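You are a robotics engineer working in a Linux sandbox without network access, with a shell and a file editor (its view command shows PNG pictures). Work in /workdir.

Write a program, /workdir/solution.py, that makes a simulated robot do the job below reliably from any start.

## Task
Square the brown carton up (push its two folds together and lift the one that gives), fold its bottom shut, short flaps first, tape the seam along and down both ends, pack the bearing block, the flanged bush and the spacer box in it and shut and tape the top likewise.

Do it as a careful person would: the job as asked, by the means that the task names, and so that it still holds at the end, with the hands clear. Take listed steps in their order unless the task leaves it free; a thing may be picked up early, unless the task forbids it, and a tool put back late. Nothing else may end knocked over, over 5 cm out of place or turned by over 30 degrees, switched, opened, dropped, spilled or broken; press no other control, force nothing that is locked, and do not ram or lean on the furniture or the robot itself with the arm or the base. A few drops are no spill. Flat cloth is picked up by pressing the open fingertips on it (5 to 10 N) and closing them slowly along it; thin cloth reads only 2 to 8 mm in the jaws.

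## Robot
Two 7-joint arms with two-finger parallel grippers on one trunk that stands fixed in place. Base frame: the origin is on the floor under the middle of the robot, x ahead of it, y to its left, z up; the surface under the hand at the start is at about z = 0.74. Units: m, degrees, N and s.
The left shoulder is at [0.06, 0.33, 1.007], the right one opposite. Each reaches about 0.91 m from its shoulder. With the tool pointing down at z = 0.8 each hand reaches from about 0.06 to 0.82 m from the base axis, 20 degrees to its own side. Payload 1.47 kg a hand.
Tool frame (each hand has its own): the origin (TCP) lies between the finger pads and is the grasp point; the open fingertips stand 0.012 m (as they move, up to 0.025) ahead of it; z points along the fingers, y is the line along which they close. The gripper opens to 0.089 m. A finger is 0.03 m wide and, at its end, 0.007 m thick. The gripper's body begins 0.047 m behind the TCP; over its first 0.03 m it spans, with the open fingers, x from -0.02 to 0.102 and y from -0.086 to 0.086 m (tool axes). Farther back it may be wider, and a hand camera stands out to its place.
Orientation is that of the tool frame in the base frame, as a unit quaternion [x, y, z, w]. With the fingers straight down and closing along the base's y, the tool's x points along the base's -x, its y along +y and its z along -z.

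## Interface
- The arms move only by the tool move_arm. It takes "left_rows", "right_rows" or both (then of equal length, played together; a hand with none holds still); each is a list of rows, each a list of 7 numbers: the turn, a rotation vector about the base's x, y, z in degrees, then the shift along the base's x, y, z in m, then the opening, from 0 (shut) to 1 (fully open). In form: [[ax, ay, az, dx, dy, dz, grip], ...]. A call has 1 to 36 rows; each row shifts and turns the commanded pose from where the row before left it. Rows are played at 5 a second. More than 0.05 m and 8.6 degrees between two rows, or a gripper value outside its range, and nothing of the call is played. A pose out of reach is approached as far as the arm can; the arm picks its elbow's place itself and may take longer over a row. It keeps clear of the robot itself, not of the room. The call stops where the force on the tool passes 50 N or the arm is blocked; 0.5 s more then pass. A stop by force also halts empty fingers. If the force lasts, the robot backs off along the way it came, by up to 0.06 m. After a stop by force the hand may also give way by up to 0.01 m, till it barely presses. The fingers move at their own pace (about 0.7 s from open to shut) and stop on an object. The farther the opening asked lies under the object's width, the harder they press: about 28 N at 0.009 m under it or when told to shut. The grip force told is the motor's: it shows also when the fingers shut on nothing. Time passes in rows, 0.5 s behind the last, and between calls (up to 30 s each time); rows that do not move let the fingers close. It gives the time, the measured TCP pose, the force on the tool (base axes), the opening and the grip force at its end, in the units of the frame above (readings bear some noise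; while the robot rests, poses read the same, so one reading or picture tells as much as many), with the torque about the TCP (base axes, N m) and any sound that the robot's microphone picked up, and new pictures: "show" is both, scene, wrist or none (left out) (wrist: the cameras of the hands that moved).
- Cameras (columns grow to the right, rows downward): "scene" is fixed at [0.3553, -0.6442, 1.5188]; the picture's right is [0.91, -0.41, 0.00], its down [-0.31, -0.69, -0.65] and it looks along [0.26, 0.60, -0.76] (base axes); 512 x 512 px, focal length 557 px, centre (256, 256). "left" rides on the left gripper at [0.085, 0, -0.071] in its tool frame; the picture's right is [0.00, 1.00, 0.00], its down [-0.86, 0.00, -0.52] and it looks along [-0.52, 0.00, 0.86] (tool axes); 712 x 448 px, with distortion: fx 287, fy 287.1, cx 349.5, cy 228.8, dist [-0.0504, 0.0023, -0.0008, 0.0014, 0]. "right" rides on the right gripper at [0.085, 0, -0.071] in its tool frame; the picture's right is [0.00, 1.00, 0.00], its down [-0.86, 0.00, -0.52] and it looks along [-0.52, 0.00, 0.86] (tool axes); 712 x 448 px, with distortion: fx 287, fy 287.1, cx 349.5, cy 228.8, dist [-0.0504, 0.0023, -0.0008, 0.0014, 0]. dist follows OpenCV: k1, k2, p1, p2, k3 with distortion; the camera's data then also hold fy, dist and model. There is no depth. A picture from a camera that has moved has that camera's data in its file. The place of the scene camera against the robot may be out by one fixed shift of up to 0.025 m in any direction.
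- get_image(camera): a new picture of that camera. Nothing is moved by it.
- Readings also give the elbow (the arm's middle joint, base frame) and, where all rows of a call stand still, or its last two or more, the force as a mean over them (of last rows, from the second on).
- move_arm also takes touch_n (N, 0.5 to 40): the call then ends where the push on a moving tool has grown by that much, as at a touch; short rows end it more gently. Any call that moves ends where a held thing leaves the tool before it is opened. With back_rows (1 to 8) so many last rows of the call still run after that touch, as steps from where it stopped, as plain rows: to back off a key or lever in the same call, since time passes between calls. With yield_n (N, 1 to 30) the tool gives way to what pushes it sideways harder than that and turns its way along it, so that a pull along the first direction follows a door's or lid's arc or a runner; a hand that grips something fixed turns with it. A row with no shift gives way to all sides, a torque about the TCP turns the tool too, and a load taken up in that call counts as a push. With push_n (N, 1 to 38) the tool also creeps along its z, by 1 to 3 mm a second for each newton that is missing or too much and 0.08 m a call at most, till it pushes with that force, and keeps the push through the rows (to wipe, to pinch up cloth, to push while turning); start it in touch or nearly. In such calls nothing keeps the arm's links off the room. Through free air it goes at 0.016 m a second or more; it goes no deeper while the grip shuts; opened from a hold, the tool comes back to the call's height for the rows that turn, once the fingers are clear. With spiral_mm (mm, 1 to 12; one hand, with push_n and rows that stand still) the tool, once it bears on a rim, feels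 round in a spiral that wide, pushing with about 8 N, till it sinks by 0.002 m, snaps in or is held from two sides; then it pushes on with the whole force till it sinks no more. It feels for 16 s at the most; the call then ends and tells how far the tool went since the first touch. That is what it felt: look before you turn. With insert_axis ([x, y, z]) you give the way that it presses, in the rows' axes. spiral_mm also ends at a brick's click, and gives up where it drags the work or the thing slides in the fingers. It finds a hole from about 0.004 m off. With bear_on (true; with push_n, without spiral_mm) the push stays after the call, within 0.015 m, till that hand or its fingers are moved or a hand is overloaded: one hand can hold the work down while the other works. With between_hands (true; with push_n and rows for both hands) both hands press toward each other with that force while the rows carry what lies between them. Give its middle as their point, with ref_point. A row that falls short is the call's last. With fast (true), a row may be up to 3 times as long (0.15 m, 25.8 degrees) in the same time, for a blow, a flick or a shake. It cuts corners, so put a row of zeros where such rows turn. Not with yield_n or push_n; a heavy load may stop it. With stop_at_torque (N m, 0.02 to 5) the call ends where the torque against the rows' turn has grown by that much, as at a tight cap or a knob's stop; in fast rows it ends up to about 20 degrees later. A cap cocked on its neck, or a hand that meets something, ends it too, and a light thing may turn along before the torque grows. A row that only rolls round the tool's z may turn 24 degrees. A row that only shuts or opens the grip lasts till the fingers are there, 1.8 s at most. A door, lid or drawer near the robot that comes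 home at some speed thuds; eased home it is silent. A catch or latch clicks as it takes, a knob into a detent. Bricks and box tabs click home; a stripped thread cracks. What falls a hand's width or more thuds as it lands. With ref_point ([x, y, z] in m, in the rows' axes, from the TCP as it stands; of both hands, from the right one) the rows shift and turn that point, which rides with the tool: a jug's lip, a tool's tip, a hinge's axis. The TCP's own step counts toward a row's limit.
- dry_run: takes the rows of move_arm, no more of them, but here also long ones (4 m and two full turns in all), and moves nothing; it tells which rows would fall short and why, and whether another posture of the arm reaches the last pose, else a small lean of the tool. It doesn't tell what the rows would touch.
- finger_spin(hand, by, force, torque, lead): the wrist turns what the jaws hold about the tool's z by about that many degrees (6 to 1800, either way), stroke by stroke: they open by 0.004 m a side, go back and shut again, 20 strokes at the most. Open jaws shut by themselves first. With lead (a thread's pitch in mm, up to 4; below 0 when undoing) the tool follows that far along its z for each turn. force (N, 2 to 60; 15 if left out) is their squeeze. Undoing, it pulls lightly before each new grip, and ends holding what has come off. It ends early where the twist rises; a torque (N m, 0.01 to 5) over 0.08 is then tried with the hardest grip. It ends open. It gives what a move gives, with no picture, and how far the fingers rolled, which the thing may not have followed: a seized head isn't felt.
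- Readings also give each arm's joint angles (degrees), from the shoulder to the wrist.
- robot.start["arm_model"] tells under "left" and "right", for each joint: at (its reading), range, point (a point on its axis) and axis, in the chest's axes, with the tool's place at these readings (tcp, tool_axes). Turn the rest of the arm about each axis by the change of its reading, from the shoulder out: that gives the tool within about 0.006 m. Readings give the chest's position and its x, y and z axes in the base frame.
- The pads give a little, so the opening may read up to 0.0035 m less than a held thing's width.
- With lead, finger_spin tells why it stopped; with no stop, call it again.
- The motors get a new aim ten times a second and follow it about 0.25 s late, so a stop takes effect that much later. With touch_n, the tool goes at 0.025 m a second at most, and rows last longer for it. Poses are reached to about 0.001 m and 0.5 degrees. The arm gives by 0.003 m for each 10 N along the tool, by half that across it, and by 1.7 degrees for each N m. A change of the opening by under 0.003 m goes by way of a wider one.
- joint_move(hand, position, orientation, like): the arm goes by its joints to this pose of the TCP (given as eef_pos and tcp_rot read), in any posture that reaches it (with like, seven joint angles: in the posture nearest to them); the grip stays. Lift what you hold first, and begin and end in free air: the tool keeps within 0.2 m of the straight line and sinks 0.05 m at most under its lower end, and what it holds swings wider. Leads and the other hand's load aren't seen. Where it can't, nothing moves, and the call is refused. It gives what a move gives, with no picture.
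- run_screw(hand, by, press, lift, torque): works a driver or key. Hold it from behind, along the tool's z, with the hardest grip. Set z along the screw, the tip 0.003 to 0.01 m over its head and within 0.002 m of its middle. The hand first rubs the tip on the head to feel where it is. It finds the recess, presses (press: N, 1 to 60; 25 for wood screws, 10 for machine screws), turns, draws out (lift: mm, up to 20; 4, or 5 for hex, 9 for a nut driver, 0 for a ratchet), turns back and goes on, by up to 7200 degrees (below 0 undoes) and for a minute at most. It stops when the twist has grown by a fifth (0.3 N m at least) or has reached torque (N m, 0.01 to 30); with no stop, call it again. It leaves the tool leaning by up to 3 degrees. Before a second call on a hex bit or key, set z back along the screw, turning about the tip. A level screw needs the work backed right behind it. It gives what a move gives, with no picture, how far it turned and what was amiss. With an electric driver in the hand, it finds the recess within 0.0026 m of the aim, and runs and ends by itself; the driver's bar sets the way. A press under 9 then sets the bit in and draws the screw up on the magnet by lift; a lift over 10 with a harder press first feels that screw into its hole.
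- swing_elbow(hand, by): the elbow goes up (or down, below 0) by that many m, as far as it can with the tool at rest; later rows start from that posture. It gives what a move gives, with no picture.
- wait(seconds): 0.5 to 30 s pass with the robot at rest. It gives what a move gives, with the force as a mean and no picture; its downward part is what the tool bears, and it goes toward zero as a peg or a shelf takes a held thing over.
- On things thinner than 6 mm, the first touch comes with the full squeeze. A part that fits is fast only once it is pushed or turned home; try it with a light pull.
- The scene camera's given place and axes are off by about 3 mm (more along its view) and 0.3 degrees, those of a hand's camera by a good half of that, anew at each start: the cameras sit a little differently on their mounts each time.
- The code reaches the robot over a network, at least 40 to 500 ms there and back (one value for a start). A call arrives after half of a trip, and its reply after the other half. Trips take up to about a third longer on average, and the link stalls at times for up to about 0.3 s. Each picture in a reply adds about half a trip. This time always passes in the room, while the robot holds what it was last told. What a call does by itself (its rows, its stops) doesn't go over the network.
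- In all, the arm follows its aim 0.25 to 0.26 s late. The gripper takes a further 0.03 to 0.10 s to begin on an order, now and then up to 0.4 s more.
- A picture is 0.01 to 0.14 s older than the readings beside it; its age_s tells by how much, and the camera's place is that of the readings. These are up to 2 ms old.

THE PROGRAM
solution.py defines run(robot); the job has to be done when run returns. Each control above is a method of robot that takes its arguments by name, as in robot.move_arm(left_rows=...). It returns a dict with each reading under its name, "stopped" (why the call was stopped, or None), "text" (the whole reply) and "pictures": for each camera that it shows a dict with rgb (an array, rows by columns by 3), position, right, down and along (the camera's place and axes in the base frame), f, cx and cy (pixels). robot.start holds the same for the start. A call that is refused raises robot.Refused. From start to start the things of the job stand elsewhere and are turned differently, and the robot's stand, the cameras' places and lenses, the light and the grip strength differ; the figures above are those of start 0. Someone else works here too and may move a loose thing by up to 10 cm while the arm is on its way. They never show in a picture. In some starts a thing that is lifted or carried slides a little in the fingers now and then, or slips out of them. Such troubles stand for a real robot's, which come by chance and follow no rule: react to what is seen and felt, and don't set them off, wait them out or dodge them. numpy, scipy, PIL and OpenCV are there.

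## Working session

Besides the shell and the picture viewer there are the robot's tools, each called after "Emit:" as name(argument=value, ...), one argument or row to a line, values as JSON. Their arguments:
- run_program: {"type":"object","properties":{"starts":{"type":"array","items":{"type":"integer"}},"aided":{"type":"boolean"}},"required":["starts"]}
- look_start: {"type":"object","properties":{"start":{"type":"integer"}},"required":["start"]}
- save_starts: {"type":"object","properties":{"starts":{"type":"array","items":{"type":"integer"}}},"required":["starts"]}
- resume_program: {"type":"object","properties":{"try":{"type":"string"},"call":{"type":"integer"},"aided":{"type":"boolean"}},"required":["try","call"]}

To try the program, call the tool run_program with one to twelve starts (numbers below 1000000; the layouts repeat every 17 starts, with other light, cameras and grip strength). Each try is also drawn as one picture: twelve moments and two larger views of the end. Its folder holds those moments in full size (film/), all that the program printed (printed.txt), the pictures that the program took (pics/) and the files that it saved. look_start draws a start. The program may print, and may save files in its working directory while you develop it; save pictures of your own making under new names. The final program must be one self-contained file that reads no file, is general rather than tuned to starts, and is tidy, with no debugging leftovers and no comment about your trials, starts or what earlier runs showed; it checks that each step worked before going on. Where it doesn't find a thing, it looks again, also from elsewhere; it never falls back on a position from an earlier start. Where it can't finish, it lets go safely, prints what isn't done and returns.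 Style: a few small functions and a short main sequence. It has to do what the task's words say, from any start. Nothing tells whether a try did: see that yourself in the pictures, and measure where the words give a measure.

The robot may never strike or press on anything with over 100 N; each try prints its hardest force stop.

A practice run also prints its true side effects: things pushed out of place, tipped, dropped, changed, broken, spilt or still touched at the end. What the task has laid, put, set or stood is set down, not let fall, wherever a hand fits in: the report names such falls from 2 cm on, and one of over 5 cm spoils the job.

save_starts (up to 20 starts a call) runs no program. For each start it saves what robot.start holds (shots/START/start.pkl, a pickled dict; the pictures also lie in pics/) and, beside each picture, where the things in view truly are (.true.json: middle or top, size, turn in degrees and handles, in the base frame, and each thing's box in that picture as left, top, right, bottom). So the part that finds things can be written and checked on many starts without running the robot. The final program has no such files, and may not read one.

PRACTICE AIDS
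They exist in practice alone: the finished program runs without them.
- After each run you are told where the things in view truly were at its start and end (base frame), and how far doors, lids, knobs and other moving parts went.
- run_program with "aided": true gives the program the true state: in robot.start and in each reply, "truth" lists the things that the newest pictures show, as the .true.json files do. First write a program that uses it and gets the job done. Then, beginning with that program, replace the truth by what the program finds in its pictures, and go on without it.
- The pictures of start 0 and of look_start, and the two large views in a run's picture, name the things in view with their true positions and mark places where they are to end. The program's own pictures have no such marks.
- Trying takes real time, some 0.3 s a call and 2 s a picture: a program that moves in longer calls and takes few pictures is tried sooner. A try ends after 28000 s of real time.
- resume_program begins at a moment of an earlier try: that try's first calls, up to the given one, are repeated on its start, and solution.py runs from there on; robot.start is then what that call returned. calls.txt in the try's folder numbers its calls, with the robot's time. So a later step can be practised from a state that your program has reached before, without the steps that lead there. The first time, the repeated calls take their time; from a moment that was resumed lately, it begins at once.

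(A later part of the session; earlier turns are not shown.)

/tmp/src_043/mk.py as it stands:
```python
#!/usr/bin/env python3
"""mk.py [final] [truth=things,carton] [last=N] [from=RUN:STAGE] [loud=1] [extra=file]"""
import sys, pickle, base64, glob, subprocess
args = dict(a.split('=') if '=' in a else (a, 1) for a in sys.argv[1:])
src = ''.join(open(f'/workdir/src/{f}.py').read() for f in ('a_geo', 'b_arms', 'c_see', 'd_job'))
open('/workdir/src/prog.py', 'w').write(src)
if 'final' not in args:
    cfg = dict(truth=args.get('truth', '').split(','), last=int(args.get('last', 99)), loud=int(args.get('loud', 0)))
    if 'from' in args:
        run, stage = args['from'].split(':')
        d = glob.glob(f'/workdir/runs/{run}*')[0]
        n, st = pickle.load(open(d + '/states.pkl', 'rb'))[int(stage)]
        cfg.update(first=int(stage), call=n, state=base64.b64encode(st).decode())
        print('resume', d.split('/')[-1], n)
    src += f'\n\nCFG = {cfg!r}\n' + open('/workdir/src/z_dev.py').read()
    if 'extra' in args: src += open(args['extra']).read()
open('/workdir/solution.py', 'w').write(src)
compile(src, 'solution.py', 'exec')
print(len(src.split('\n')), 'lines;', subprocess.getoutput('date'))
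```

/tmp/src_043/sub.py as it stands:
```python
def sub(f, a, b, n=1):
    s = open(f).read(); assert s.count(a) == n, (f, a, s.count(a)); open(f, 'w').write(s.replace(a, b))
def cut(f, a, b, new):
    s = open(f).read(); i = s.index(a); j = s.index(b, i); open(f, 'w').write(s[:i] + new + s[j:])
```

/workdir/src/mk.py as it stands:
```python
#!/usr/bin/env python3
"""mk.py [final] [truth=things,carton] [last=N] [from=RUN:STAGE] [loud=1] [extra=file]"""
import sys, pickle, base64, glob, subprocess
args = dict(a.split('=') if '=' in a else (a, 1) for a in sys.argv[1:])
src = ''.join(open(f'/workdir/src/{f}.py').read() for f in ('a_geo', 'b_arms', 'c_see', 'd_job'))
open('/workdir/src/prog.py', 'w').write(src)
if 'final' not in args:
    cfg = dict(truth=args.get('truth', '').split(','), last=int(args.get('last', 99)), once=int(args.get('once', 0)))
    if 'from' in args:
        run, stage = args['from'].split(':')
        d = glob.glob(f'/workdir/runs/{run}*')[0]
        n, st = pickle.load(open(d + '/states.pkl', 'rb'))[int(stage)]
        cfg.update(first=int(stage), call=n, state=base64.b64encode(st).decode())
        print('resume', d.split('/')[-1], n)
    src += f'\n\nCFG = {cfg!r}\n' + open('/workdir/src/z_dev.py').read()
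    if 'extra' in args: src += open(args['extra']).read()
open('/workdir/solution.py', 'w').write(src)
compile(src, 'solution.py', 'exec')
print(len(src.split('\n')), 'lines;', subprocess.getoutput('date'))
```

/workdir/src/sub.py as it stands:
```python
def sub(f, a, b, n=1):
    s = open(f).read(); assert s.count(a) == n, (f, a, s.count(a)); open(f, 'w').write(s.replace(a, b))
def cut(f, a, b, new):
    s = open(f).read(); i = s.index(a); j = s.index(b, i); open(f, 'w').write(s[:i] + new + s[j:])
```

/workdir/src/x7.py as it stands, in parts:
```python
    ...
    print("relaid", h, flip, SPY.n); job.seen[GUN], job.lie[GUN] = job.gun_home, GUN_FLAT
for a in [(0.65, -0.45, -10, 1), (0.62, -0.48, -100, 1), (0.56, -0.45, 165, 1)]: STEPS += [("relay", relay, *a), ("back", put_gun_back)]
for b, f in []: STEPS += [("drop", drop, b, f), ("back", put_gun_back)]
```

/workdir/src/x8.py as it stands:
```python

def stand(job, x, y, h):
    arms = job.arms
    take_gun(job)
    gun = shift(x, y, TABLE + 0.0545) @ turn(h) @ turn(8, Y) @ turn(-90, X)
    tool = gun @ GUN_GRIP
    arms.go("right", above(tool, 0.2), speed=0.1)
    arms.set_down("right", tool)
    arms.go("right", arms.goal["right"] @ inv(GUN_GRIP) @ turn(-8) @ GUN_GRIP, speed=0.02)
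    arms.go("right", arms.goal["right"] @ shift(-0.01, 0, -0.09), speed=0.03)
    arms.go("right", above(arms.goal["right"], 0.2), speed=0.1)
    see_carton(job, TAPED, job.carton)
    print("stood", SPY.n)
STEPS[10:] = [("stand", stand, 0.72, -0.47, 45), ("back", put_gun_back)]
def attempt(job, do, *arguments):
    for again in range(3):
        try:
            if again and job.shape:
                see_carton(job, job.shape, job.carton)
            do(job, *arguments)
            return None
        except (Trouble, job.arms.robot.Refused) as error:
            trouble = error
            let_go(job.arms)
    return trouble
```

```bash
cd /workdir; cat runs/063_start35/log.txt | sed 's/ J=[^ ]*//g' | cut -c1-170 | head -24; grep -i "stop" runs/063_start35/calls.txt | tail -8 | cut -c1-220
```

```text
S11 back call 227 t=614
228 t=617 move_ take_gun:887/pick:555 |r p=[0.753,-0.513,0.882] e=[0,1,0],0 F=[0.2,0.3,-0.2] w=88.7/0.0
229 t=618 move_ pick:556/locate:507 |r p=[0.753,-0.512,0.882] e=[0,1,1],0 F=[0.0,0.2,-0.0] w=88.7/0.1
230 t=618 get_i pick:556/locate:507
  see 230 tape gun true (0.816,-0.480,26.0) vis (0.818,-0.482,25.6) lie0 [1.4,-2.9,-0.4] [0.45, 0.26, 0.21]
231 t=623 move_ take_gun:887/pick:560 |r p=[0.753,-0.513,0.995] e=[0,1,0],0 F=[0.4,-0.4,0.2] w=88.7/0.0
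232 t=624 move_ take_gun:887/pick:555 |r p=[0.747,-0.545,0.88] e=[0,1,-2],0 F=[0.9,0.8,-0.5] w=88.7/0.1
233 t=626 move_ pick:556/locate:507 |r p=[0.747,-0.545,0.88] e=[0,1,-1],0 F=[0.3,0.2,-0.2] w=88.7/0.0
234 t=626 get_i pick:556/locate:507
  see 234 tape gun true (0.816,-0.480,26.0) vis (0.819,-0.482,25.7) lie0 [2.5,-3.4,-0.3] [0.51, 0.28, 0.25]
235 t=630 move_ pick:558/take:222 |r p=[0.749,-0.545,0.821] e=[1,1,0],0 F=[1.0,-0.8,0.5] w=48.3/0.1
236 t=632 move_ pick:558/take:223 |r p=[0.748,-0.546,0.77] e=[-1,0,-1],0 F=[-0.2,0.8,-1.0] w=48.3/0.0
237 t=634 move_ pick:558/take:224 |r p=[0.748,-0.546,0.771] e=[-1,0,0],0 F=[-0.1,0.1,0.1] w=21.7/23.2
238 t=637 move_ put_gun_back:940/take_gun:895 |r p=[0.748,-0.545,0.989] e=[0,1,-2],0 F=[0.7,0.6,-3.8] w=21.7/23.0
239 t=638 move_ put_gun_back:942 |r p=[0.751,-0.513,1.07] e=[-2,0,-1],0 F=[0.7,-0.1,-3.3] w=21.7/22.5
240 t=641 move_ put_gun_back:943/set_down:234 |r p=[0.753,-0.514,0.802] e=[0,0,1],0 F=[0.4,0.2,-4.3] w=21.7/23.0
241 t=644 move_ put_gun_back:943/set_down:235 |r p=[0.752,-0.514,0.771] e=[0,0,0],0 F=[-0.4,-0.1,-3.1] w=21.7/22.3 STOP row 10 (right hand): the force on the tool changed
242 t=645 wait put_gun_back:943/set_down:235 |r p=[0.752,-0.514,0.771] e=[0,0,0],0 F=[-0.4,-0.2,-2.5] w=21.7/22.6
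243 t=646 move_ put_gun_back:943/set_down:235 |l p=[0.548,0.21,1.108] e=[0,0,0],0 F=[0.0,1.2,0.2] w=88.4/0.1
244 t=648 move_ put_gun_back:943/set_down:238 |r p=[0.753,-0.514,0.771] e=[0,0,0],1 F=[0.2,-0.2,-0.3] w=49.8/0.0
245 t=649 move_ put_gun_back:944 |r p=[0.752,-0.515,0.882] e=[-1,-1,1],1 F=[-0.8,0.0,-0.1] w=49.8/0.0
246 t=650 move_ put_gun_back:945/locate:507 |r p=[0.752,-0.515,0.882] e=[-1,-1,1],1 F=[0.2,0.0,-0.4] w=49.8/0.1
247 t=650 get_i put_gun_back:945/locate:507
  see 247 tape gun true (0.824,-0.452,23.0) vis (0.827,-0.453,23.1) lie0 [2.3,-1.9,0.1] [0.52, 0.3, 0.29]
```

```bash
cd /workdir/src; python3 - <<'E'
from sub import *
sub('x7.py','[(0.65, -0.45, -10, 1), (0.62, -0.48, -100, 1), (0.56, -0.45, 165, 1)]','[(0.8, -0.5, 5, 1)]')
s=open('x8.py').read(); open('x7.py','a').write(s[s.index('def attempt'):])
E
./mk.py from=047_start35:10 extra=x7.py
```

```text
resume 047_start35 205
1288 lines; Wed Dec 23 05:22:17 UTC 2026
```

Emit:
resume_program(
  try="047_start35",
  call=205,
  aided=true,
)

```text
start 35: the program ran to its end; ended at 724 s after 137 calls; force stops 0; side effects: none; picture: runs/064_start35/film.png
truly, at the start (base frame, m): brown carton middle [0.66, -0.108, 0.742], turned -90.0 degrees; bearing block middle [0.745, 0.161, 0.753], turned -142.0 degrees; brown carton inside top [0.616, -0.108, 0.818], turned -90.0 degrees; flanged bush middle [0.544, 0.131, 0.755], turned -24.0 degrees; spacer box middle [0.529, 0.208, 0.755], turned -3.0 degrees; brown carton back bottom flap middle [0.572, -0.259, 0.751], turned to 0.0 degrees (shut 90.0, open 0.0); brown carton right bottom flap middle [0.576, -0.284, 0.744], turned to -0.0 degrees (shut 90.0, open 0.0); brown carton front bottom flap middle [0.571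, -0.109, 0.742], turned to 0.0 degrees (shut 90.0, open 0.0); brown carton left bottom flap middle [0.575, -0.084, 0.748], turned to 0.0 degrees (shut 90.0, open 0.0); brown carton back wall middle [0.661, -0.258, 0.751], turned to 178.0 degrees (shut 90.0, open 0.0); brown carton right wall middle [0.661, -0.283, 0.744], turned to 2.0 degrees (shut 90.0, open 0.0); brown carton left wall middle [0.66, -0.083, 0.748], turned to 2.0 degrees (shut 90.0, open 0.0); brown carton back top flap middle [0.75, -0.258, 0.751], turned to 0.0 degrees (shut 90.0, open 0.0); brown carton right top flap middle [0.746, -0.283, 0.744], turned to -0.0 degrees (shut 90.0, open 0.0); brown carton front top flap middle [0.749, -0.108, 0.742], turned to 0.0 degrees (shut 90.0, open 0.0); brown carton left top flap middle [0.745, -0.083, 0.748], turned to 0.0 degrees (shut 90.0, open 0.0)
truly, at the end (base frame, m): brown carton middle [0.572, -0.074, 0.866], turned -21.0 degrees; bearing block middle [0.673, 0.36, 0.753], turned -143.0 degrees; brown carton inside top [0.599, -0.003, 0.911], turned -21.0 degrees; flanged bush middle [0.553, 0.48, 0.755], turned -23.0 degrees; spacer box middle [0.532, 0.36, 0.755], turned -3.0 degrees; brown carton front bottom flap middle [0.585, -0.039, 0.917], turned to 90.2 degrees (shut 90.0, open 0.0); brown carton back bottom flap middle [0.615, 0.033, 0.917], turned to 90.2 degrees (shut 90.0, open 0.0); brown carton left bottom flap middle [0.541, 0.019, 0.913], turned to 89.9 degrees (shut 90.0, open 0.0); brown carton right bottom flap middle [0.66, -0.025, 0.913], turned to 89.9 degrees (shut 90.0, open 0.0); brown carton back wall middle [0.629, 0.068, 0.866], turned to 91.2 degrees (shut 90.0, open 0.0); brown carton left wall middle [0.505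, 0.033, 0.866], turned to 88.8 degrees (shut 90.0, open 0.0); brown carton right wall middle [0.696, -0.039, 0.866], turned to 88.8 degrees (shut 90.0, open 0.0); brown carton front top flap middle [0.572, -0.074, 0.778], turned to 0.6 degrees (shut 90.0, open 0.0); brown carton back top flap middle [0.628, 0.068, 0.778], turned to 1.2 degrees (shut 90.0, open 0.0); brown carton left top flap middle [0.505, 0.033, 0.782], turned to 0.0 degrees (shut 90.0, open 0.0); brown carton right top flap middle [0.696, -0.039, 0.782], turned to -0.0 degrees (shut 90.0, open 0.0)
truly, parts that move: brown carton back bottom flap turns from 90 (shut) to 0 (open) degrees: 0 at the start, 0 to 90.2 on the way, 90.2 at the end; brown carton right bottom flap turns from 90 (shut) to 0 (open) degrees: -0 at the start, -0 to 89.9 on the way, 89.9 at the end; brown carton front bottom flap turns from 90 (shut) to 0 (open) degrees: 0 at the start, 0 to 90.2 on the way, 90.2 at the end; brown carton left bottom flap turns from 90 (shut) to 0 (open) degrees: 0 at the start, 0 to 89.9 on the way, 89.9 at the end; brown carton back wall turns from 90 (shut) to 0 (open) degrees: 178 at the start, 91.2 to 178 on the way, 91.2 at the end; brown carton right wall turns from 90 (shut) to 0 (open) degrees: 2 at the start, 2 to 88.8 on the way, 88.8 at the end; brown carton left wall turns from 90 (shut) to 0 (open) degrees: 2 at the start, 2 to 88.8 on the way, 88.8 at the end; brown carton back top flap turns from 90 (shut) to 0 (open) degrees: 0 at the start, 0 to 1.2 on the way, 1.2 at the end
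relaid 5 1 272
TROUBLE 303 back Trouble('the tape gun did not lie ready to hand') ['put_gun_back:940', 'take_gun:893']
DONE call 342 t=724
```

```bash
cd /workdir; grep "  see " runs/064_start35/log.txt | cut -c1-150 | tail -7; dev/lg.sh 064 282 296 1 | grep -v "get_i\|locate\|see_carton" | cut -c1-170; cd src; ./mk.py final; python3 chk.py; awk 'length>120' ../solution.py | wc -l; cp ../solution.py ../dev/final_c.py; mkdir -p ../dev/src_c; cp a_geo.py b_arms.py c_see.py d_job.py ../dev/src_c/; diff ../dev/final_b.py ../solution.py | head -150
```

```text
  see 275 tape gun true (0.800,-0.506,5.0) vis None None n/a []
  see 278 tape gun true None vis (0.665,-0.509,3.9) lie4 n/a [0.51, 0.27, 0.24]
  see 282 tape gun true (0.800,-0.506,5.0) vis (0.668,-0.511,5.1) lie4 [-131.7,6.6,0.1] [0.53, 0.3, 0.27]
  see 316 tape gun true (0.651,-0.457,24.0) vis None None n/a [0.25, 0.18, 0.14]
  see 319 tape gun true (0.651,-0.457,24.0) vis (0.653,-0.458,23.8) lie0 [0.8,-1.8,-0.2] [0.54, 0.33, 0.32]
  see 323 tape gun true (0.651,-0.457,24.0) vis (0.655,-0.458,23.8) lie0 [2.2,-2.6,-0.2] [0.52, 0.28, 0.26]
  see 336 tape gun true (0.824,-0.451,24.0) vis (0.828,-0.452,23.4) lie0 [2.4,-2.8,-0.6] [0.51, 0.29, 0.28]
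283 t=602 pick:558/take:222 |r p=[0.693,-0.509,0.828] e=[0,0,0],0 F=[-0.5,-0.1,0.7] w=48.2/0.1
284 t=605 pick:558/take:223 |r p=[0.693,-0.508,0.776] e=[0,0,-1],0 F=[-0.1,-0.5,-1.1] w=48.2/0.1
285 t=606 pick:558/take:224 |r p=[0.693,-0.509,0.776] e=[0,0,-1],0 F=[0.1,-0.1,0.2] w=22.0/22.6
286 t=611 turn_over:862/move_gun:847 |r p=[0.557,-0.532,0.996] e=[0,0,-2],0 F=[0.2,-0.5,-4.3] w=22.0/22.9
287 t=613 move_gun:848/set_down:234 |r p=[0.557,-0.532,0.807] e=[0,0,0],0 F=[0.7,-0.7,-3.7] w=22.0/23.1
288 t=616 move_gun:848/set_down:235 |r p=[0.557,-0.532,0.777] e=[0,0,0],0 F=[-0.4,0.8,-1.6] w=22.0/22.4 STOP row 10 (right hand): the force on the tool changed by as mu
289 t=618 waitgun:848/set_down:235
290 t=618 move_gun:848/set_down:235 |l p=[0.549,0.21,1.108] e=[0,0,0],0 F=[0.3,0.1,1.2] w=88.5/0.0
291 t=620 move_gun:848/set_down:238 |r p=[0.557,-0.532,0.777] e=[0,0,0],0 F=[0.3,0.1,-0.5] w=49.7/0.1
292 t=622 turn_over:863/take:222 |r p=[0.523,-0.549,0.826] e=[-2,-2,0],0 F=[0.3,0.4,-0.7] w=47.5/0.0
293 t=625 turn_over:863/take:223 |r p=[0.525,-0.547,0.777] e=[0,-1,1],0 F=[0.1,0.7,0.1] w=47.5/0.0
294 t=626 turn_over:863/take:224 |r p=[0.525,-0.547,0.777] e=[0,-1,0],0 F=[0.2,0.2,0.0] w=22.0/22.8
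295 t=627 take_gun:892/turn_over:864 |r p=[0.525,-0.547,0.777] e=[0,-1,0],0 F=[0.0,0.2,0.3] w=22.0/14.1
296 t=632 take_gun:892/turn_over:865 |r p=[0.637,-0.492,1.036] e=[-1,1,-1],0 F=[-0.1,-0.1,-4.2] w=22.0/14.3
1047 lines; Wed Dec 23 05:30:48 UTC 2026
undefined [] unused ['__init__', '_', 'run']
0
2a3
> from collections import namedtuple
91a93,96
> def close(a, b, distance, degrees):
>     return apart(a, b) < distance and abs(step(a, b)[2]) < degrees
> 
> 
131a137,142
> def stretch(hand, tool):
>     """How far the wrist is from the shoulder in this pose."""
>     x, y, z = placed(inv(tool), np.array([0.06, 0.33 * SIDE[hand], 1.007]))
>     return np.hypot(np.hypot(x, y) - 0.076, z + 0.247)
> 
> 
134,135c145
<     x, y, z = placed(inv(tool), np.array([0.06, 0.33, 1.007]))
<     return np.hypot(np.hypot(x, y) - 0.076, z + 0.247) < 0.65 - spare and -150 < wrist(tool)[3] < 120
---
>     return stretch("left", tool) < 0.65 - spare and -150 < wrist(tool)[3] < 120
212c222
<         self.go(hand, above(tool, 0.05), grip=opening)
---
>         self.go(hand, above(tool, 0.1), above(tool, 0.05), grip=opening)
410a421,424
> # A way in which a thing can lie: its model, how far that can be turned,
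> # and the thing's width for fingers that close along y and along x.
> Lie = namedtuple("Lie", "model twist widths")
> 
415,417c429,434
< GUN_FLAT = Model(box(0.064, 0.01, -0.006, 0.014, HANDLE), ROLL, HUB)
< GUN_ON_EDGE = Model(box(0.064, 0.011, -0.015, 0.015, HANDLE), [(0.0545, -0.001), (0.0545, -0.049)],
<                     shift(z=0.018) @ turn(-6.4, Y) @ turn(90, X) @ inv(HANDLE), (0, 180))
---
> PLATE = box(0.052, 0.031, 0, -0.052, shift(-0.025, -0.015))[4:]
> GUN_FLAT = Lie(Model(box(0.064, 0.01, -0.006, 0.014, HANDLE), ROLL, HUB), 66, (0.022, 1))
> GUN_REVERSED = Lie(Model(box(0.064, 0.01, -0.006, 0.014, HANDLE), ROLL[1:2], turn(180) @ HUB), 114, (0.022, 1))
> GUN_PLATE_UP = Lie(Model(box(0.064, 0.01, 0.006, -0.014, HANDLE) + PLATE, [(0.0375, -0.049), (0.0545, -0.049)],
>                          shift(0.009, 0, 0.028) @ turn(180, X) @ inv(HANDLE), (20, 160)), 180, (0.022, 1))
> 
419c436,443
< BUSH_UPRIGHT, BUSH_ON_SIDE = Model((), BUSH), Model((), BUSH, shift(0, 0.015, 0.023) @ turn(104, X))
---
> BUSH_UPRIGHT = Lie(Model((), BUSH), 0, (0.033, 0.033))
> BUSH_ON_SIDE = Lie(Model((), BUSH, shift(0, 0.015, 0.023) @ turn(104, X)), 180, (0.03, 1))
> 
> 
> def standing_gun(height, pitch, roll):
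>     frame = shift(z=height) @ turn(-pitch, Y) @ turn(roll, X) @ inv(HANDLE)
>     rims = [(0.0545, -0.001), (0.0545, -0.049)]
>     return Lie(Model(box(0.064, 0.011, -0.015, 0.015, HANDLE), rims, frame, (roll - 90, roll + 90)), 180, (0.033, 1))
423c447,448
<     return Model(box(0.035, width / 2, 0, height)), 90, (width, 0.07)
---
>     return Lie(Model(box(0.035, width / 2, 0, height)), 90, (width, 0.07))
> 
424a450
> GUN_ON_EDGE, GUN_ON_BACK = standing_gun(0.018, 6.4, 90), standing_gun(0.034, 21.6, -90)
426,429c452,454
< # Each thing's colour, with the height and the area at which it shows, and the ways in which the thing
< # can lie: its model, how far it can be turned, and its width for fingers that close along y and along x.
< THINGS = {GUN: ("red", 0.05, 0.0045, [(GUN_FLAT, 66, (0.022, 1)), (GUN_ON_EDGE, 66, (0.033, 1))]),
<           "flanged bush": ("brass", 0.015, 0.0012, [(BUSH_UPRIGHT, 0, (0.033, 0.033)), (BUSH_ON_SIDE, 180, (0.03, 1))]),
---
> # Each thing's colour, with the height and the area at which it shows, and the ways in which the thing can lie.
> THINGS = {GUN: ("red", 0.05, 0.004, [GUN_FLAT, GUN_REVERSED, GUN_ON_EDGE, GUN_ON_BACK, GUN_PLATE_UP]),
>           "flanged bush": ("brass", 0.015, 0.0012, [BUSH_UPRIGHT, BUSH_ON_SIDE]),
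435,436c460,461
<     """A thing's place and its widths: the best fit at any patch of its colour."""
<     colour, height, area, ways = THINGS[name]
---
>     """A thing's place and the way it lies: the best fit at any patch of its colour."""
>     colour, height, area, lies = THINGS[name]
441,442c466,467
<             for model, twist, widths in ways if 0.28 < x < 0.95 and abs(y) < 0.75 else ():
<                 score, place = model.fit([view], shift(x, y, TABLE), 0.017, twist, 0.004)
---
>             for lie in lies if 0.28 < x < 0.95 and -0.85 < y < 0.75 else ():
>                 score, place = lie.model.fit([view], shift(x, y, TABLE), 0.017, lie.twist, 0.004)
444c469
<                     best, found = score, (place, widths)
---
>                     best, found = score, (place, lie)
466c491
<         self.arms, self.seen, self.widths = Arms(robot), {}, {}
---
>         self.arms, self.seen, self.lie = Arms(robot), {}, {}
472c497
<             self.seen[name], self.widths[name] = found
---
>             self.seen[name], self.lie[name] = found
521c546
<     need(apart(job.carton, place) < 0.03 and abs(step(job.carton, place)[2]) < 7, "the carton did not follow the hand")
---
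>     need(close(job.carton, place, 0.03, 7), "the carton did not follow the hand")
533c558
<         if apart(arms.goal[hand], above(tool, 0.11)) < 0.025 and arms.take(hand, tool, width):
---
>         if apart(hover, above(tool, 0.11)) < 0.025 and arms.take(hand, tool, width):
547c572
<         grips = [(on_part(job.seen[name] @ turn(90 * k), lean), job.widths[name][k % 2]) for k in quarters]
---
>         grips = [(on_part(job.seen[name] @ turn(90 * k), lean), job.lie[name].widths[k % 2]) for k in quarters]
810,813d834
< def on_edge(job):
<     return job.widths[GUN][0] > 0.026
< 
< 
815,817c836,839
<     """Tips the held gun from its edge onto its side and lets go."""
<     arms, edge = job.arms, job.seen[GUN] @ shift(y=0.029)
<     arms.go("right", *[edge @ turn(-angle, X) @ inv(edge) @ tool for angle in range(10, 41, 10)], speed=0.02)
---
>     """Tips the held gun from its edge or its back onto its plate and lets go."""
>     arms, side = job.arms, 1 if job.lie[GUN] is GUN_ON_EDGE else -1
>     edge = job.seen[GUN] @ shift(y=0.029 * side)
>     arms.go("right", *[edge @ turn(-angle * side, X) @ inv(edge) @ tool for angle in range(10, 41, 10)], speed=0.02)
820c842,882
<     arms.go("right", arms.goal["right"] @ shift(0, 0.015, -0.05), speed=0.02)
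---
>     arms.go("right", arms.goal["right"] @ shift(0, 0.015 * side, -0.05), speed=0.02)
> 
> 
> def move_gun(job, tool, place):
>     end = place @ inv(job.seen[GUN]) @ tool
>     job.arms.go("right", above(tool, 0.22), above(end, 0.22), speed=0.12)
>     job.arms.set_down("right", end)
> 
> 
> def turn_round(job, tool):
>     move_gun(job, tool, job.gun_home @ turn(180))
> 
> 
> def turn_over(job, tool):
>     """Takes the gun to a clear spot, lets it hang from its handle's end, spins it and lays it down on its plate."""
>     arms, spot = job.arms, shift(job.work[0, 3] - 0.06, job.gun_home[1, 3] - 0.09, TABLE) @ turn(25)
> 
>     def held(ahead, height, spin, lean):
>         return on_part(spot @ shift(ahead, 0, height) @ turn(spin), lean)
> 
>     move_gun(job, tool, spot)
>     need(arms.take("right", held(-0.005, 0, 0, 20), GUN_PLATE_UP.widths[0]), "the tape gun could not be gripped")
>     arms.go("right", grip=0.2)
>     arms.go("right", held(0.04, 0.13, 0, 20), held(0.12, 0.26, 0, 20), speed=0.08)
>     arms.go("right", grip=0)
>     arms.go("right", held(0.12, 0.26, 180, -30), held(0, 0.15, 180, -30), speed=0.08)
>     arms.set_down("right", held(0, 0, 180, -20))
> 
> 
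> # For each way in which the gun can lie: how it can be gripped, and what sets it right.
> GUN_GRIPS = {GUN_FLAT: ([HUB @ GUN_GRIP], None),
```

Emit:
run_program(
  starts=[212,213,214,215,216,217,218,219,220,221,222,223],
)

```text
start 212: the program ran to its end; ended at 942 s after 432 calls; force stops 0; side effects: none; picture: runs/065_start212/film.png
truly, at the start (base frame, m): brown carton middle [0.657, -0.173, 0.742], turned -101.0 degrees; bearing block middle [0.648, 0.031, 0.753], turned 131.0 degrees; brown carton inside top [0.613, -0.164, 0.818], turned -101.0 degrees; flanged bush middle [0.532, 0.018, 0.755], turned -95.0 degrees; spacer box middle [0.601, 0.157, 0.755], turned -90.0 degrees; brown carton back bottom flap middle [0.54, -0.302, 0.751], turned to 0.0 degrees (shut 90.0, open 0.0); brown carton right bottom flap middle [0.539, -0.328, 0.744], turned to -0.0 degrees (shut 90.0, open 0.0); brown carton back wall middle [0.627, -0.32, 0.751], turned to 178.0 degrees (shut 90.0, open 0.0); brown carton back top flap middle [0.714, -0.337, 0.751], turned to 0.0 degrees (shut 90.0, open 0.0); brown carton front bottom flap middle [0.57, -0.155, 0.742], turned to 0.0 degrees (shut 90.0, open 0.0); brown carton left bottom flap middle [0.578, -0.131, 0.748], turned to 0.0 degrees (shut 90.0, open 0.0); red tape gun middle [0.646, -0.576, 0.769], turned -11.0 degrees; brown carton left wall middle [0.662, -0.148, 0.748], turned to 2.0 degrees (shut 90.0, open 0.0); brown carton front top flap middle [0.744, -0.19, 0.742], turned to 0.0 degrees (shut 90.0, open 0.0); brown carton left top flap middle [0.745, -0.165, 0.748], turned to 0.0 degrees (shut 90.0, open 0.0)
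truly, at the end (base frame, m): brown carton middle [0.532, -0.077, 0.792], turned 158.0 degrees; brown carton front top flap middle [0.547, -0.042, 0.843], turned to 90.3 degrees (shut 90.0, open 0.0); brown carton back top flap middle [0.574, 0.03, 0.843], turned to 90.3 degrees (shut 90.0, open 0.0); brown carton right top flap middle [0.502, 0.018, 0.839], turned to 89.9 degrees (shut 90.0, open 0.0); brown carton left top flap middle [0.619, -0.03, 0.839], turned to 89.9 degrees (shut 90.0, open 0.0); brown carton back wall middle [0.589, 0.066, 0.792], turned to 90.7 degrees (shut 90.0, open 0.0); brown carton right wall middle [0.466, 0.032, 0.792], turned to 89.3 degrees (shut 90.0, open 0.0); brown carton left wall middle [0.655, -0.044, 0.792], turned to 89.3 degrees (shut 90.0, open 0.0)
truly, parts that move: brown carton back bottom flap turns from 90 (shut) to 0 (open) degrees: 0 at the start, -1.5 to 90.3 on the way, 90 at the end; brown carton right bottom flap turns from 90 (shut) to 0 (open) degrees: -0 at the start, -0 to 112.8 on the way, 89.7 at the end; brown carton back wall turns from 90 (shut) to 0 (open) degrees: 178 at the start, 67.8 to 178 on the way, 90.7 at the end; brown carton back top flap turns from 90 (shut) to 0 (open) degrees: 0 at the start, -0.8 to 90.3 on the way, 90.3 at the end; brown carton front bottom flap turns from 90 (shut) to 0 (open) degrees: 0 at the start, -1.5 to 90.3 on the way, 90 at the end; brown carton left bottom flap turns from 90 (shut) to 0 (open) degrees: 0 at the start, 0 to 116.6 on the way, 89.7 at the end; brown carton left wall turns from 90 (shut) to 0 (open) degrees: 2 at the start, 2 to 112.2 on the way, 89.3 at the end; brown carton front top flap turns from 90 (shut) to 0 (open) degrees: 0 at the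 start, -0.8 to 90.3 on the way, 90.3 at the end
The carton is packed, shut and taped.

start 213: the program ran to its end; ended at 1030 s after 458 calls; force stops 0; side effects: none; picture: runs/065_start213/film.png
truly, at the start (base frame, m): brown carton middle [0.578, -0.019, 0.742], turned -118.0 degrees; bearing block middle [0.649, 0.303, 0.753], turned -60.0 degrees; brown carton inside top [0.539, 0.002, 0.818], turned -118.0 degrees; flanged bush middle [0.397, 0.287, 0.755], turned -172.0 degrees; spacer box middle [0.624, 0.175, 0.755], turned -163.0 degrees; brown carton back bottom flap middle [0.43, -0.11, 0.751], turned to 0.0 degrees (shut 90.0, open 0.0); brown carton right bottom flap middle [0.421, -0.134, 0.744], turned to -0.0 degrees (shut 90.0, open 0.0); brown carton back wall middle [0.508, -0.151, 0.751], turned to 178.0 degrees (shut 90.0, open 0.0); brown carton front bottom flap middle [0.5, 0.023, 0.742], turned to 0.0 degrees (shut 90.0, open 0.0); brown carton left bottom flap middle [0.515, 0.043, 0.748], turned to 0.0 degrees (shut 90.0, open 0.0); brown carton right wall middle [0.496, -0.174, 0.744], turned to 2.0 degrees (shut 90.0, open 0.0); brown carton left wall middle [0.59, 0.003, 0.748], turned to 2.0 degrees (shut 90.0, open 0.0); brown carton back top flap middle [0.586, -0.193, 0.751], turned to 0.0 degrees (shut 90.0, open 0.0); brown carton right top flap middle [0.571, -0.213, 0.744], turned to -0.0 degrees (shut 90.0, open 0.0); brown carton front top flap middle [0.657, -0.061, 0.742], turned to 0.0 degrees (shut 90.0, open 0.0); brown carton left top flap middle [0.665, -0.037, 0.748], turned to 0.0 degrees (shut 90.0, open 0.0)
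truly, at the end (base frame, m): brown carton middle [0.536, -0.036, 0.792], turned 158.0 degrees; brown carton front top flap middle [0.55, 0.0, 0.843], turned to 90.2 degrees (shut 90.0, open 0.0); brown carton back top flap middle [0.578, 0.072, 0.843], turned to 90.2 degrees (shut 90.0, open 0.0); brown carton right top flap middle [0.505, 0.06, 0.839], turned to 89.9 degrees (shut 90.0, open 0.0); brown carton left top flap middle [0.623, 0.011, 0.839], turned to 89.9 degrees (shut 90.0, open 0.0); brown carton back wall middle [0.593, 0.107, 0.792], turned to 90.8 degrees (shut 90.0, open 0.0); brown carton right wall middle [0.47, 0.075, 0.792], turned to 89.2 degrees (shut 90.0, open 0.0); brown carton left wall middle [0.658, -0.003, 0.792], turned to 89.2 degrees (shut 90.0, open 0.0); red tape gun middle [0.565, -0.358, 0.769], turned -3.0 degrees
truly, parts that move: brown carton back bottom flap turns from 90 (shut) to 0 (open) degrees: 0 at the start, -1.5 to 90.3 on the way, 90 at the end; brown carton right bottom flap turns from 90 (shut) to 0 (open) degrees: -0 at the start, -0 to 111.8 on the way, 89.7 at the end; brown carton back wall turns from 90 (shut) to 0 (open) degrees: 178 at the start, 68.3 to 178 on the way, 90.8 at the end; brown carton front bottom flap turns from 90 (shut) to 0 (open) degrees: 0 at the start, -1.5 to 90.3 on the way, 90 at the end; brown carton left bottom flap turns from 90 (shut) to 0 (open) degrees: 0 at the start, 0 to 117.7 on the way, 89.7 at the end; brown carton right wall turns from 90 (shut) to 0 (open) degrees: 2 at the start, 2 to 111.7 on the way, 89.2 at the end; brown carton left wall turns from 90 (shut) to 0 (open) degrees: 2 at the start, 2 to 111.7 on the way, 89.2 at the end; brown carton back top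 flap turns from 90 (shut) to 0 (open) degrees: 0 at the start, -0.5 to 90.3 on the way, 90.2 at the end
The carton is packed, shut and taped.

start 214: the program ran to its end; ended at 978 s after 436 calls; force stops 0; side effects: none; picture: runs/065_start214/film.png
truly, at the start (base frame, m): brown carton middle [0.529, -0.14, 0.742], turned -71.0 degrees; bearing block middle [0.446, 0.058, 0.753], turned 19.0 degrees; brown carton inside top [0.487, -0.155, 0.818], turned -71.0 degrees; flanged bush middle [0.58, 0.078, 0.755], turned 158.0 degrees; spacer box middle [0.586, 0.226, 0.755], turned -86.0 degrees; brown carton back wall middle [0.577, -0.282, 0.751], turned to 178.0 degrees (shut 90.0, open 0.0); brown carton back bottom flap middle [0.493, -0.311, 0.751], turned to 0.0 degrees (shut 90.0, open 0.0); brown carton back top flap middle [0.661, -0.253, 0.751], turned to 0.0 degrees (shut 90.0, open 0.0); red tape gun middle [0.52, -0.554, 0.769], turned 27.0 degrees; brown carton front bottom flap middle [0.445, -0.169, 0.742], turned to 0.0 degrees (shut 90.0, open 0.0); brown carton left bottom flap middle [0.44, -0.144, 0.748], turned to 0.0 degrees (shut 90.0, open 0.0); brown carton left wall middle [0.521, -0.116, 0.748], turned to 2.0 degrees (shut 90.0, open 0.0); brown carton front top flap middle [0.613, -0.111, 0.742], turned to 0.0 degrees (shut 90.0, open 0.0); brown carton left top flap middle [0.601, -0.089, 0.748], turned to 0.0 degrees (shut 90.0, open 0.0); leaflet middle [0.838, -0.066, 0.873], turned -83.0 degrees
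truly, at the end (base frame, m): brown carton middle [0.498, -0.075, 0.792], turned 154.0 degrees; brown carton front top flap middle [0.515, -0.041, 0.843], turned to 90.2 degrees (shut 90.0, open 0.0); brown carton back top flap middle [0.547, 0.029, 0.843], turned to 90.2 degrees (shut 90.0, open 0.0); brown carton right top flap middle [0.474, 0.023, 0.839], turned to 89.9 degrees (shut 90.0, open 0.0); brown carton left top flap middle [0.588, -0.035, 0.839], turned to 89.9 degrees (shut 90.0, open 0.0); brown carton back wall middle [0.564, 0.064, 0.792], turned to 91.0 degrees (shut 90.0, open 0.0); brown carton right wall middle [0.44, 0.039, 0.792], turned to 89.0 degrees (shut 90.0, open 0.0); brown carton left wall middle [0.622, -0.051, 0.792], turned to 89.0 degrees (shut 90.0, open 0.0)
truly, parts that move: brown carton back wall turns from 90 (shut) to 0 (open) degrees: 178 at the start, 69 to 178 on the way, 91 at the end; brown carton back bottom flap turns from 90 (shut) to 0 (open) degrees: 0 at the start, -1.5 to 90.3 on the way, 90 at the end; brown carton back top flap turns from 90 (shut) to 0 (open) degrees: 0 at the start, -0.7 to 90.3 on the way, 90.2 at the end; brown carton front bottom flap turns from 90 (shut) to 0 (open) degrees: 0 at the start, -1.5 to 90.3 on the way, 90 at the end; brown carton left bottom flap turns from 90 (shut) to 0 (open) degrees: 0 at the start, 0 to 116.5 on the way, 89.7 at the end; brown carton left wall turns from 90 (shut) to 0 (open) degrees: 2 at the start, 2 to 111 on the way, 89 at the end; brown carton front top flap turns from 90 (shut) to 0 (open) degrees: 0 at the start, -0.7 to 90.3 on the way, 90.2 at the end; brown carton left top flap turns from 90 (shut) to 0 (open) degrees: 0 at the start, 0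 to 113.3 on the way, 89.9 at the end
The carton is packed, shut and taped.

start 215: the program ran to its end; ended at 1059 s after 461 calls; force stops 0; side effects: none; picture: runs/065_start215/film.png
truly, at the start (base frame, m): brown carton middle [0.497, -0.064, 0.742], turned -82.0 degrees; bearing block middle [0.499, 0.13, 0.753], turned -6.0 degrees; brown carton inside top [0.453, -0.07, 0.818], turned -82.0 degrees; flanged bush middle [0.503, 0.289, 0.755], turned -32.0 degrees; spacer box middle [0.687, 0.156, 0.755], turned -45.0 degrees; brown carton back bottom flap middle [0.431, -0.225, 0.751], turned to 0.0 degrees (shut 90.0, open 0.0); brown carton front bottom flap middle [0.409, -0.076, 0.742], turned to 0.0 degrees (shut 90.0, open 0.0); brown carton left bottom flap middle [0.409, -0.051, 0.748], turned to 0.0 degrees (shut 90.0, open 0.0); brown carton back wall middle [0.519, -0.212, 0.751], turned to 178.0 degrees (shut 90.0, open 0.0); brown carton left wall middle [0.493, -0.039, 0.748], turned to 2.0 degrees (shut 90.0, open 0.0); brown carton back top flap middle [0.607, -0.199, 0.751], turned to 0.0 degrees (shut 90.0, open 0.0); brown carton left top flap middle [0.577, -0.026, 0.748], turned to 0.0 degrees (shut 90.0, open 0.0); brown carton front top flap middle [0.585, -0.051, 0.742], turned to 0.0 degrees (shut 90.0, open 0.0); red tape gun middle [0.623, -0.362, 0.769], turned 5.0 degrees
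truly, at the end (base frame, m): brown carton middle [0.538, -0.031, 0.792], turned 158.0 degrees; brown carton front top flap middle [0.552, 0.004, 0.843], turned to 90.2 degrees (shut 90.0, open 0.0); brown carton back top flap middle [0.58, 0.077, 0.843], turned to 90.2 degrees (shut 90.0, open 0.0); brown carton right top flap middle [0.507, 0.065, 0.839], turned to 89.9 degrees (shut 90.0, open 0.0); brown carton left top flap middle [0.625, 0.016, 0.839], turned to 89.9 degrees (shut 90.0, open 0.0); brown carton back wall middle [0.594, 0.112, 0.792], turned to 90.9 degrees (shut 90.0, open 0.0); brown carton right wall middle [0.472, 0.079, 0.792], turned to 89.1 degrees (shut 90.0, open 0.0); brown carton left wall middle [0.66, 0.002, 0.792], turned to 89.1 degrees (shut 90.0, open 0.0); red tape gun middle [0.624, -0.367, 0.769], turned 6.0 degrees
truly, parts that move: brown carton back bottom flap turns from 90 (shut) to 0 (open) degrees: 0 at the start, -1.5 to 90.3 on the way, 90 at the end; brown carton front bottom flap turns from 90 (shut) to 0 (open) degrees: 0 at the start, -1.6 to 90.3 on the way, 90 at the end; brown carton left bottom flap turns from 90 (shut) to 0 (open) degrees: 0 at the start, 0 to 117.5 on the way, 89.7 at the end; brown carton back wall turns from 90 (shut) to 0 (open) degrees: 178 at the start, 68.9 to 178 on the way, 90.9 at the end; brown carton left wall turns from 90 (shut) to 0 (open) degrees: 2 at the start, 2 to 111.2 on the way, 89.1 at the end; brown carton back top flap turns from 90 (shut) to 0 (open) degrees: 0 at the start, -1.3 to 90.3 on the way, 90.2 at the end; brown carton left top flap turns from 90 (shut) to 0 (open) degrees: 0 at the start, 0 to 112 on the way, 89.9 at the end; brown carton front top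 flap turns from 90 (shut) to 0 (open) degrees: 0 at the start, -1.4 to 90.3 on the way, 90.2 at the end
The carton is packed, shut and taped.

start 216: the program ran to its end; ended at 903 s after 453 calls; force stops 0; side effects: none; picture: runs/065_start216/film.png
truly, at the start (base frame, m): brown carton middle [0.66, 0.013, 0.742], turned -91.0 degrees; bearing block middle [0.64, 0.166, 0.753], turned 21.0 degrees; brown carton inside top [0.616, 0.014, 0.818], turned -91.0 degrees; flanged bush middle [0.506, 0.264, 0.755], turned -15.0 degrees; spacer box middle [0.637, 0.284, 0.755], turned -175.0 degrees; brown carton back bottom flap middle [0.568, -0.135, 0.751], turned to 0.0 degrees (shut 90.0, open 0.0); brown carton right bottom flap middle [0.572, -0.161, 0.744], turned to -0.0 degrees (shut 90.0, open 0.0); brown carton back wall middle [0.657, -0.137, 0.751], turned to 178.0 degrees (shut 90.0, open 0.0); brown carton front bottom flap middle [0.571, 0.014, 0.742], turned to 0.0 degrees (shut 90.0, open 0.0); brown carton left bottom flap middle [0.576, 0.039, 0.748], turned to 0.0 degrees (shut 90.0, open 0.0); brown carton left wall middle [0.661, 0.038, 0.748], turned to 2.0 degrees (shut 90.0, open 0.0); brown carton back top flap middle [0.746, -0.139, 0.751], turned to 0.0 degrees (shut 90.0, open 0.0); brown carton front top flap middle [0.749, 0.011, 0.742], turned to 0.0 degrees (shut 90.0, open 0.0); brown carton left top flap middle [0.746, 0.036, 0.748], turned to 0.0 degrees (shut 90.0, open 0.0); red tape gun middle [0.725, -0.405, 0.769], turned 18.0 degrees
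truly, at the end (base frame, m): brown carton middle [0.535, -0.068, 0.792], turned 158.0 degrees; brown carton front top flap middle [0.549, -0.033, 0.843], turned to 90.2 degrees (shut 90.0, open 0.0); brown carton back top flap middle [0.575, 0.04, 0.843], turned to 90.2 degrees (shut 90.0, open 0.0); brown carton right top flap middle [0.503, 0.027, 0.839], turned to 89.9 degrees (shut 90.0, open 0.0); brown carton left top flap middle [0.621, -0.021, 0.839], turned to 89.9 degrees (shut 90.0, open 0.0); brown carton back wall middle [0.589, 0.075, 0.792], turned to 90.9 degrees (shut 90.0, open 0.0); brown carton right wall middle [0.467, 0.041, 0.792], turned to 89.1 degrees (shut 90.0, open 0.0); brown carton left wall middle [0.657, -0.034, 0.792], turned to 89.1 degrees (shut 90.0, open 0.0)
truly, parts that move: brown carton back bottom flap turns from 90 (shut) to 0 (open) degrees: 0 at the start, -1.5 to 90.3 on the way, 90 at the end; brown carton right bottom flap turns from 90 (shut) to 0 (open) degrees: -0 at the start, -0 to 112.5 on the way, 89.7 at the end; brown carton back wall turns from 90 (shut) to 0 (open) degrees: 178 at the start, 68.4 to 178 on the way, 90.9 at the end; brown carton front bottom flap turns from 90 (shut) to 0 (open) degrees: 0 at the start, -1.5 to 90.3 on the way, 90 at the end; brown carton left bottom flap turns from 90 (shut) to 0 (open) degrees: 0 at the start, 0 to 116.5 on the way, 89.7 at the end; brown carton left wall turns from 90 (shut) to 0 (open) degrees: 2 at the start, 2 to 111.7 on the way, 89.1 at the end; brown carton back top flap turns from 90 (shut) to 0 (open) degrees: 0 at the start, -1.3 to 90.3 on the way, 90.2 at the end; brown carton front top flap turns from 90 (shut) to 0 (open) degrees: 0 at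 the start, -1.2 to 90.3 on the way, 90.2 at the end
The carton is packed, shut and taped.

start 217: the program ran to its end; ended at 982 s after 438 calls; force stops 0; side effects: none; picture: runs/065_start217/film.png
truly, at the start (base frame, m): brown carton middle [0.635, -0.117, 0.742], turned -75.0 degrees; bearing block middle [0.688, 0.062, 0.753], turned 108.0 degrees; brown carton inside top [0.591, -0.129, 0.818], turned -75.0 degrees; flanged bush middle [0.778, 0.05, 0.755], turned 17.0 degrees; spacer box middle [0.584, 0.116, 0.755], turned -26.0 degrees; brown carton left bottom flap middle [0.546, -0.115, 0.748], turned to 0.0 degrees (shut 90.0, open 0.0); brown carton front bottom flap middle [0.549, -0.141, 0.742], turned to 0.0 degrees (shut 90.0, open 0.0); brown carton back bottom flap middle [0.588, -0.285, 0.751], turned to 0.0 degrees (shut 90.0, open 0.0); brown carton left wall middle [0.628, -0.093, 0.748], turned to 2.0 degrees (shut 90.0, open 0.0); brown carton back wall middle [0.674, -0.262, 0.751], turned to 178.0 degrees (shut 90.0, open 0.0); brown carton left top flap middle [0.71, -0.071, 0.748], turned to 0.0 degrees (shut 90.0, open 0.0); brown carton front top flap middle [0.72, -0.094, 0.742], turned to 0.0 degrees (shut 90.0, open 0.0); brown carton back top flap middle [0.76, -0.238, 0.751], turned to 0.0 degrees (shut 90.0, open 0.0)
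truly, at the end (base frame, m): brown carton middle [0.535, -0.073, 0.792], turned 158.0 degrees; brown carton front top flap middle [0.549, -0.038, 0.843], turned to 90.2 degrees (shut 90.0, open 0.0); brown carton back top flap middle [0.577, 0.035, 0.843], turned to 90.2 degrees (shut 90.0, open 0.0); brown carton right top flap middle [0.504, 0.023, 0.839], turned to 89.9 degrees (shut 90.0, open 0.0); brown carton left top flap middle [0.622, -0.026, 0.839], turned to 89.9 degrees (shut 90.0, open 0.0); brown carton back wall middle [0.591, 0.07, 0.792], turned to 90.9 degrees (shut 90.0, open 0.0); brown carton right wall middle [0.469, 0.037, 0.792], turned to 89.1 degrees (shut 90.0, open 0.0); brown carton left wall middle [0.657, -0.04, 0.792], turned to 89.1 degrees (shut 90.0, open 0.0)
truly, parts that move: brown carton left bottom flap turns from 90 (shut) to 0 (open) degrees: 0 at the start, 0 to 114.6 on the way, 89.7 at the end; brown carton front bottom flap turns from 90 (shut) to 0 (open) degrees: 0 at the start, -1.5 to 90.3 on the way, 90 at the end; brown carton back bottom flap turns from 90 (shut) to 0 (open) degrees: 0 at the start, -1.5 to 90.3 on the way, 90 at the end; brown carton left wall turns from 90 (shut) to 0 (open) degrees: 2 at the start, 2 to 112.5 on the way, 89.1 at the end; brown carton back wall turns from 90 (shut) to 0 (open) degrees: 178 at the start, 67.5 to 178 on the way, 90.9 at the end; brown carton left top flap turns from 90 (shut) to 0 (open) degrees: 0 at the start, 0 to 112.3 on the way, 89.9 at the end; brown carton front top flap turns from 90 (shut) to 0 (open) degrees: 0 at the start, -0.7 to 90.3 on the way, 90.2 at the end; brown carton back top flap turns from 90 (shut) to 0 (open) degrees: 0 at the start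, -0.4 to 90.3 on the way, 90.2 at the end
The carton is packed, shut and taped.

start 218: the program ran to its end; ended at 944 s after 438 calls; force stops 0; side effects: none; picture: runs/065_start218/film.png
truly, at the start (base frame, m): brown carton middle [0.557, -0.066, 0.742], turned -73.0 degrees; bearing block middle [0.399, 0.179, 0.753], turned 112.0 degrees; brown carton inside top [0.514, -0.078, 0.818], turned -73.0 degrees; flanged bush middle [0.575, 0.095, 0.755], turned 80.0 degrees; spacer box middle [0.542, 0.192, 0.755], turned -43.0 degrees; brown carton left bottom flap middle [0.469, -0.066, 0.748], turned to 0.0 degrees (shut 90.0, open 0.0); brown carton front bottom flap middle [0.472, -0.091, 0.742], turned to 0.0 degrees (shut 90.0, open 0.0); brown carton back bottom flap middle [0.515, -0.234, 0.751], turned to 0.0 degrees (shut 90.0, open 0.0); brown carton right bottom flap middle [0.525, -0.257, 0.744], turned to -0.0 degrees (shut 90.0, open 0.0); brown carton left wall middle [0.55, -0.041, 0.748], turned to 2.0 degrees (shut 90.0, open 0.0); brown carton back wall middle [0.6, -0.209, 0.751], turned to 178.0 degrees (shut 90.0, open 0.0); brown carton right wall middle [0.607, -0.234, 0.744], turned to 2.0 degrees (shut 90.0, open 0.0); brown carton left top flap middle [0.631, -0.017, 0.748], turned to 0.0 degrees (shut 90.0, open 0.0); brown carton front top flap middle [0.642, -0.04, 0.742], turned to 0.0 degrees (shut 90.0, open 0.0); brown carton back top flap middle [0.685, -0.184, 0.751], turned to 0.0 degrees (shut 90.0, open 0.0)
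truly, at the end (base frame, m): brown carton middle [0.535, -0.076, 0.792], turned 158.0 degrees; brown carton front top flap middle [0.55, -0.04, 0.843], turned to 90.1 degrees (shut 90.0, open 0.0); brown carton back top flap middle [0.577, 0.032, 0.843], turned to 90.2 degrees (shut 90.0, open 0.0); brown carton right top flap middle [0.505, 0.021, 0.839], turned to 89.9 degrees (shut 90.0, open 0.0); brown carton left top flap middle [0.622, -0.029, 0.839], turned to 89.9 degrees (shut 90.0, open 0.0); brown carton back wall middle [0.592, 0.068, 0.792], turned to 90.9 degrees (shut 90.0, open 0.0); brown carton right wall middle [0.469, 0.035, 0.792], turned to 89.1 degrees (shut 90.0, open 0.0); brown carton left wall middle [0.658, -0.043, 0.792], turned to 89.1 degrees (shut 90.0, open 0.0)
truly, parts that move: brown carton left bottom flap turns from 90 (shut) to 0 (open) degrees: 0 at the start, 0 to 118.5 on the way, 89.7 at the end; brown carton front bottom flap turns from 90 (shut) to 0 (open) degrees: 0 at the start, -1.5 to 90.3 on the way, 90 at the end; brown carton back bottom flap turns from 90 (shut) to 0 (open) degrees: 0 at the start, -1.5 to 90.3 on the way, 90 at the end; brown carton right bottom flap turns from 90 (shut) to 0 (open) degrees: -0 at the start, -0 to 113 on the way, 89.7 at the end; brown carton left wall turns from 90 (shut) to 0 (open) degrees: 2 at the start, 2 to 110.2 on the way, 89.1 at the end; brown carton back wall turns from 90 (shut) to 0 (open) degrees: 178 at the start, 69.8 to 178 on the way, 90.9 at the end; brown carton right wall turns from 90 (shut) to 0 (open) degrees: 2 at the start, 2 to 110.2 on the way, 89.1 at the end; brown carton left top flap turns from 90 (shut) to 0 (open) degrees: 0 at the start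, 0 to 113.4 on the way, 89.9 at the end
The carton is packed, shut and taped.

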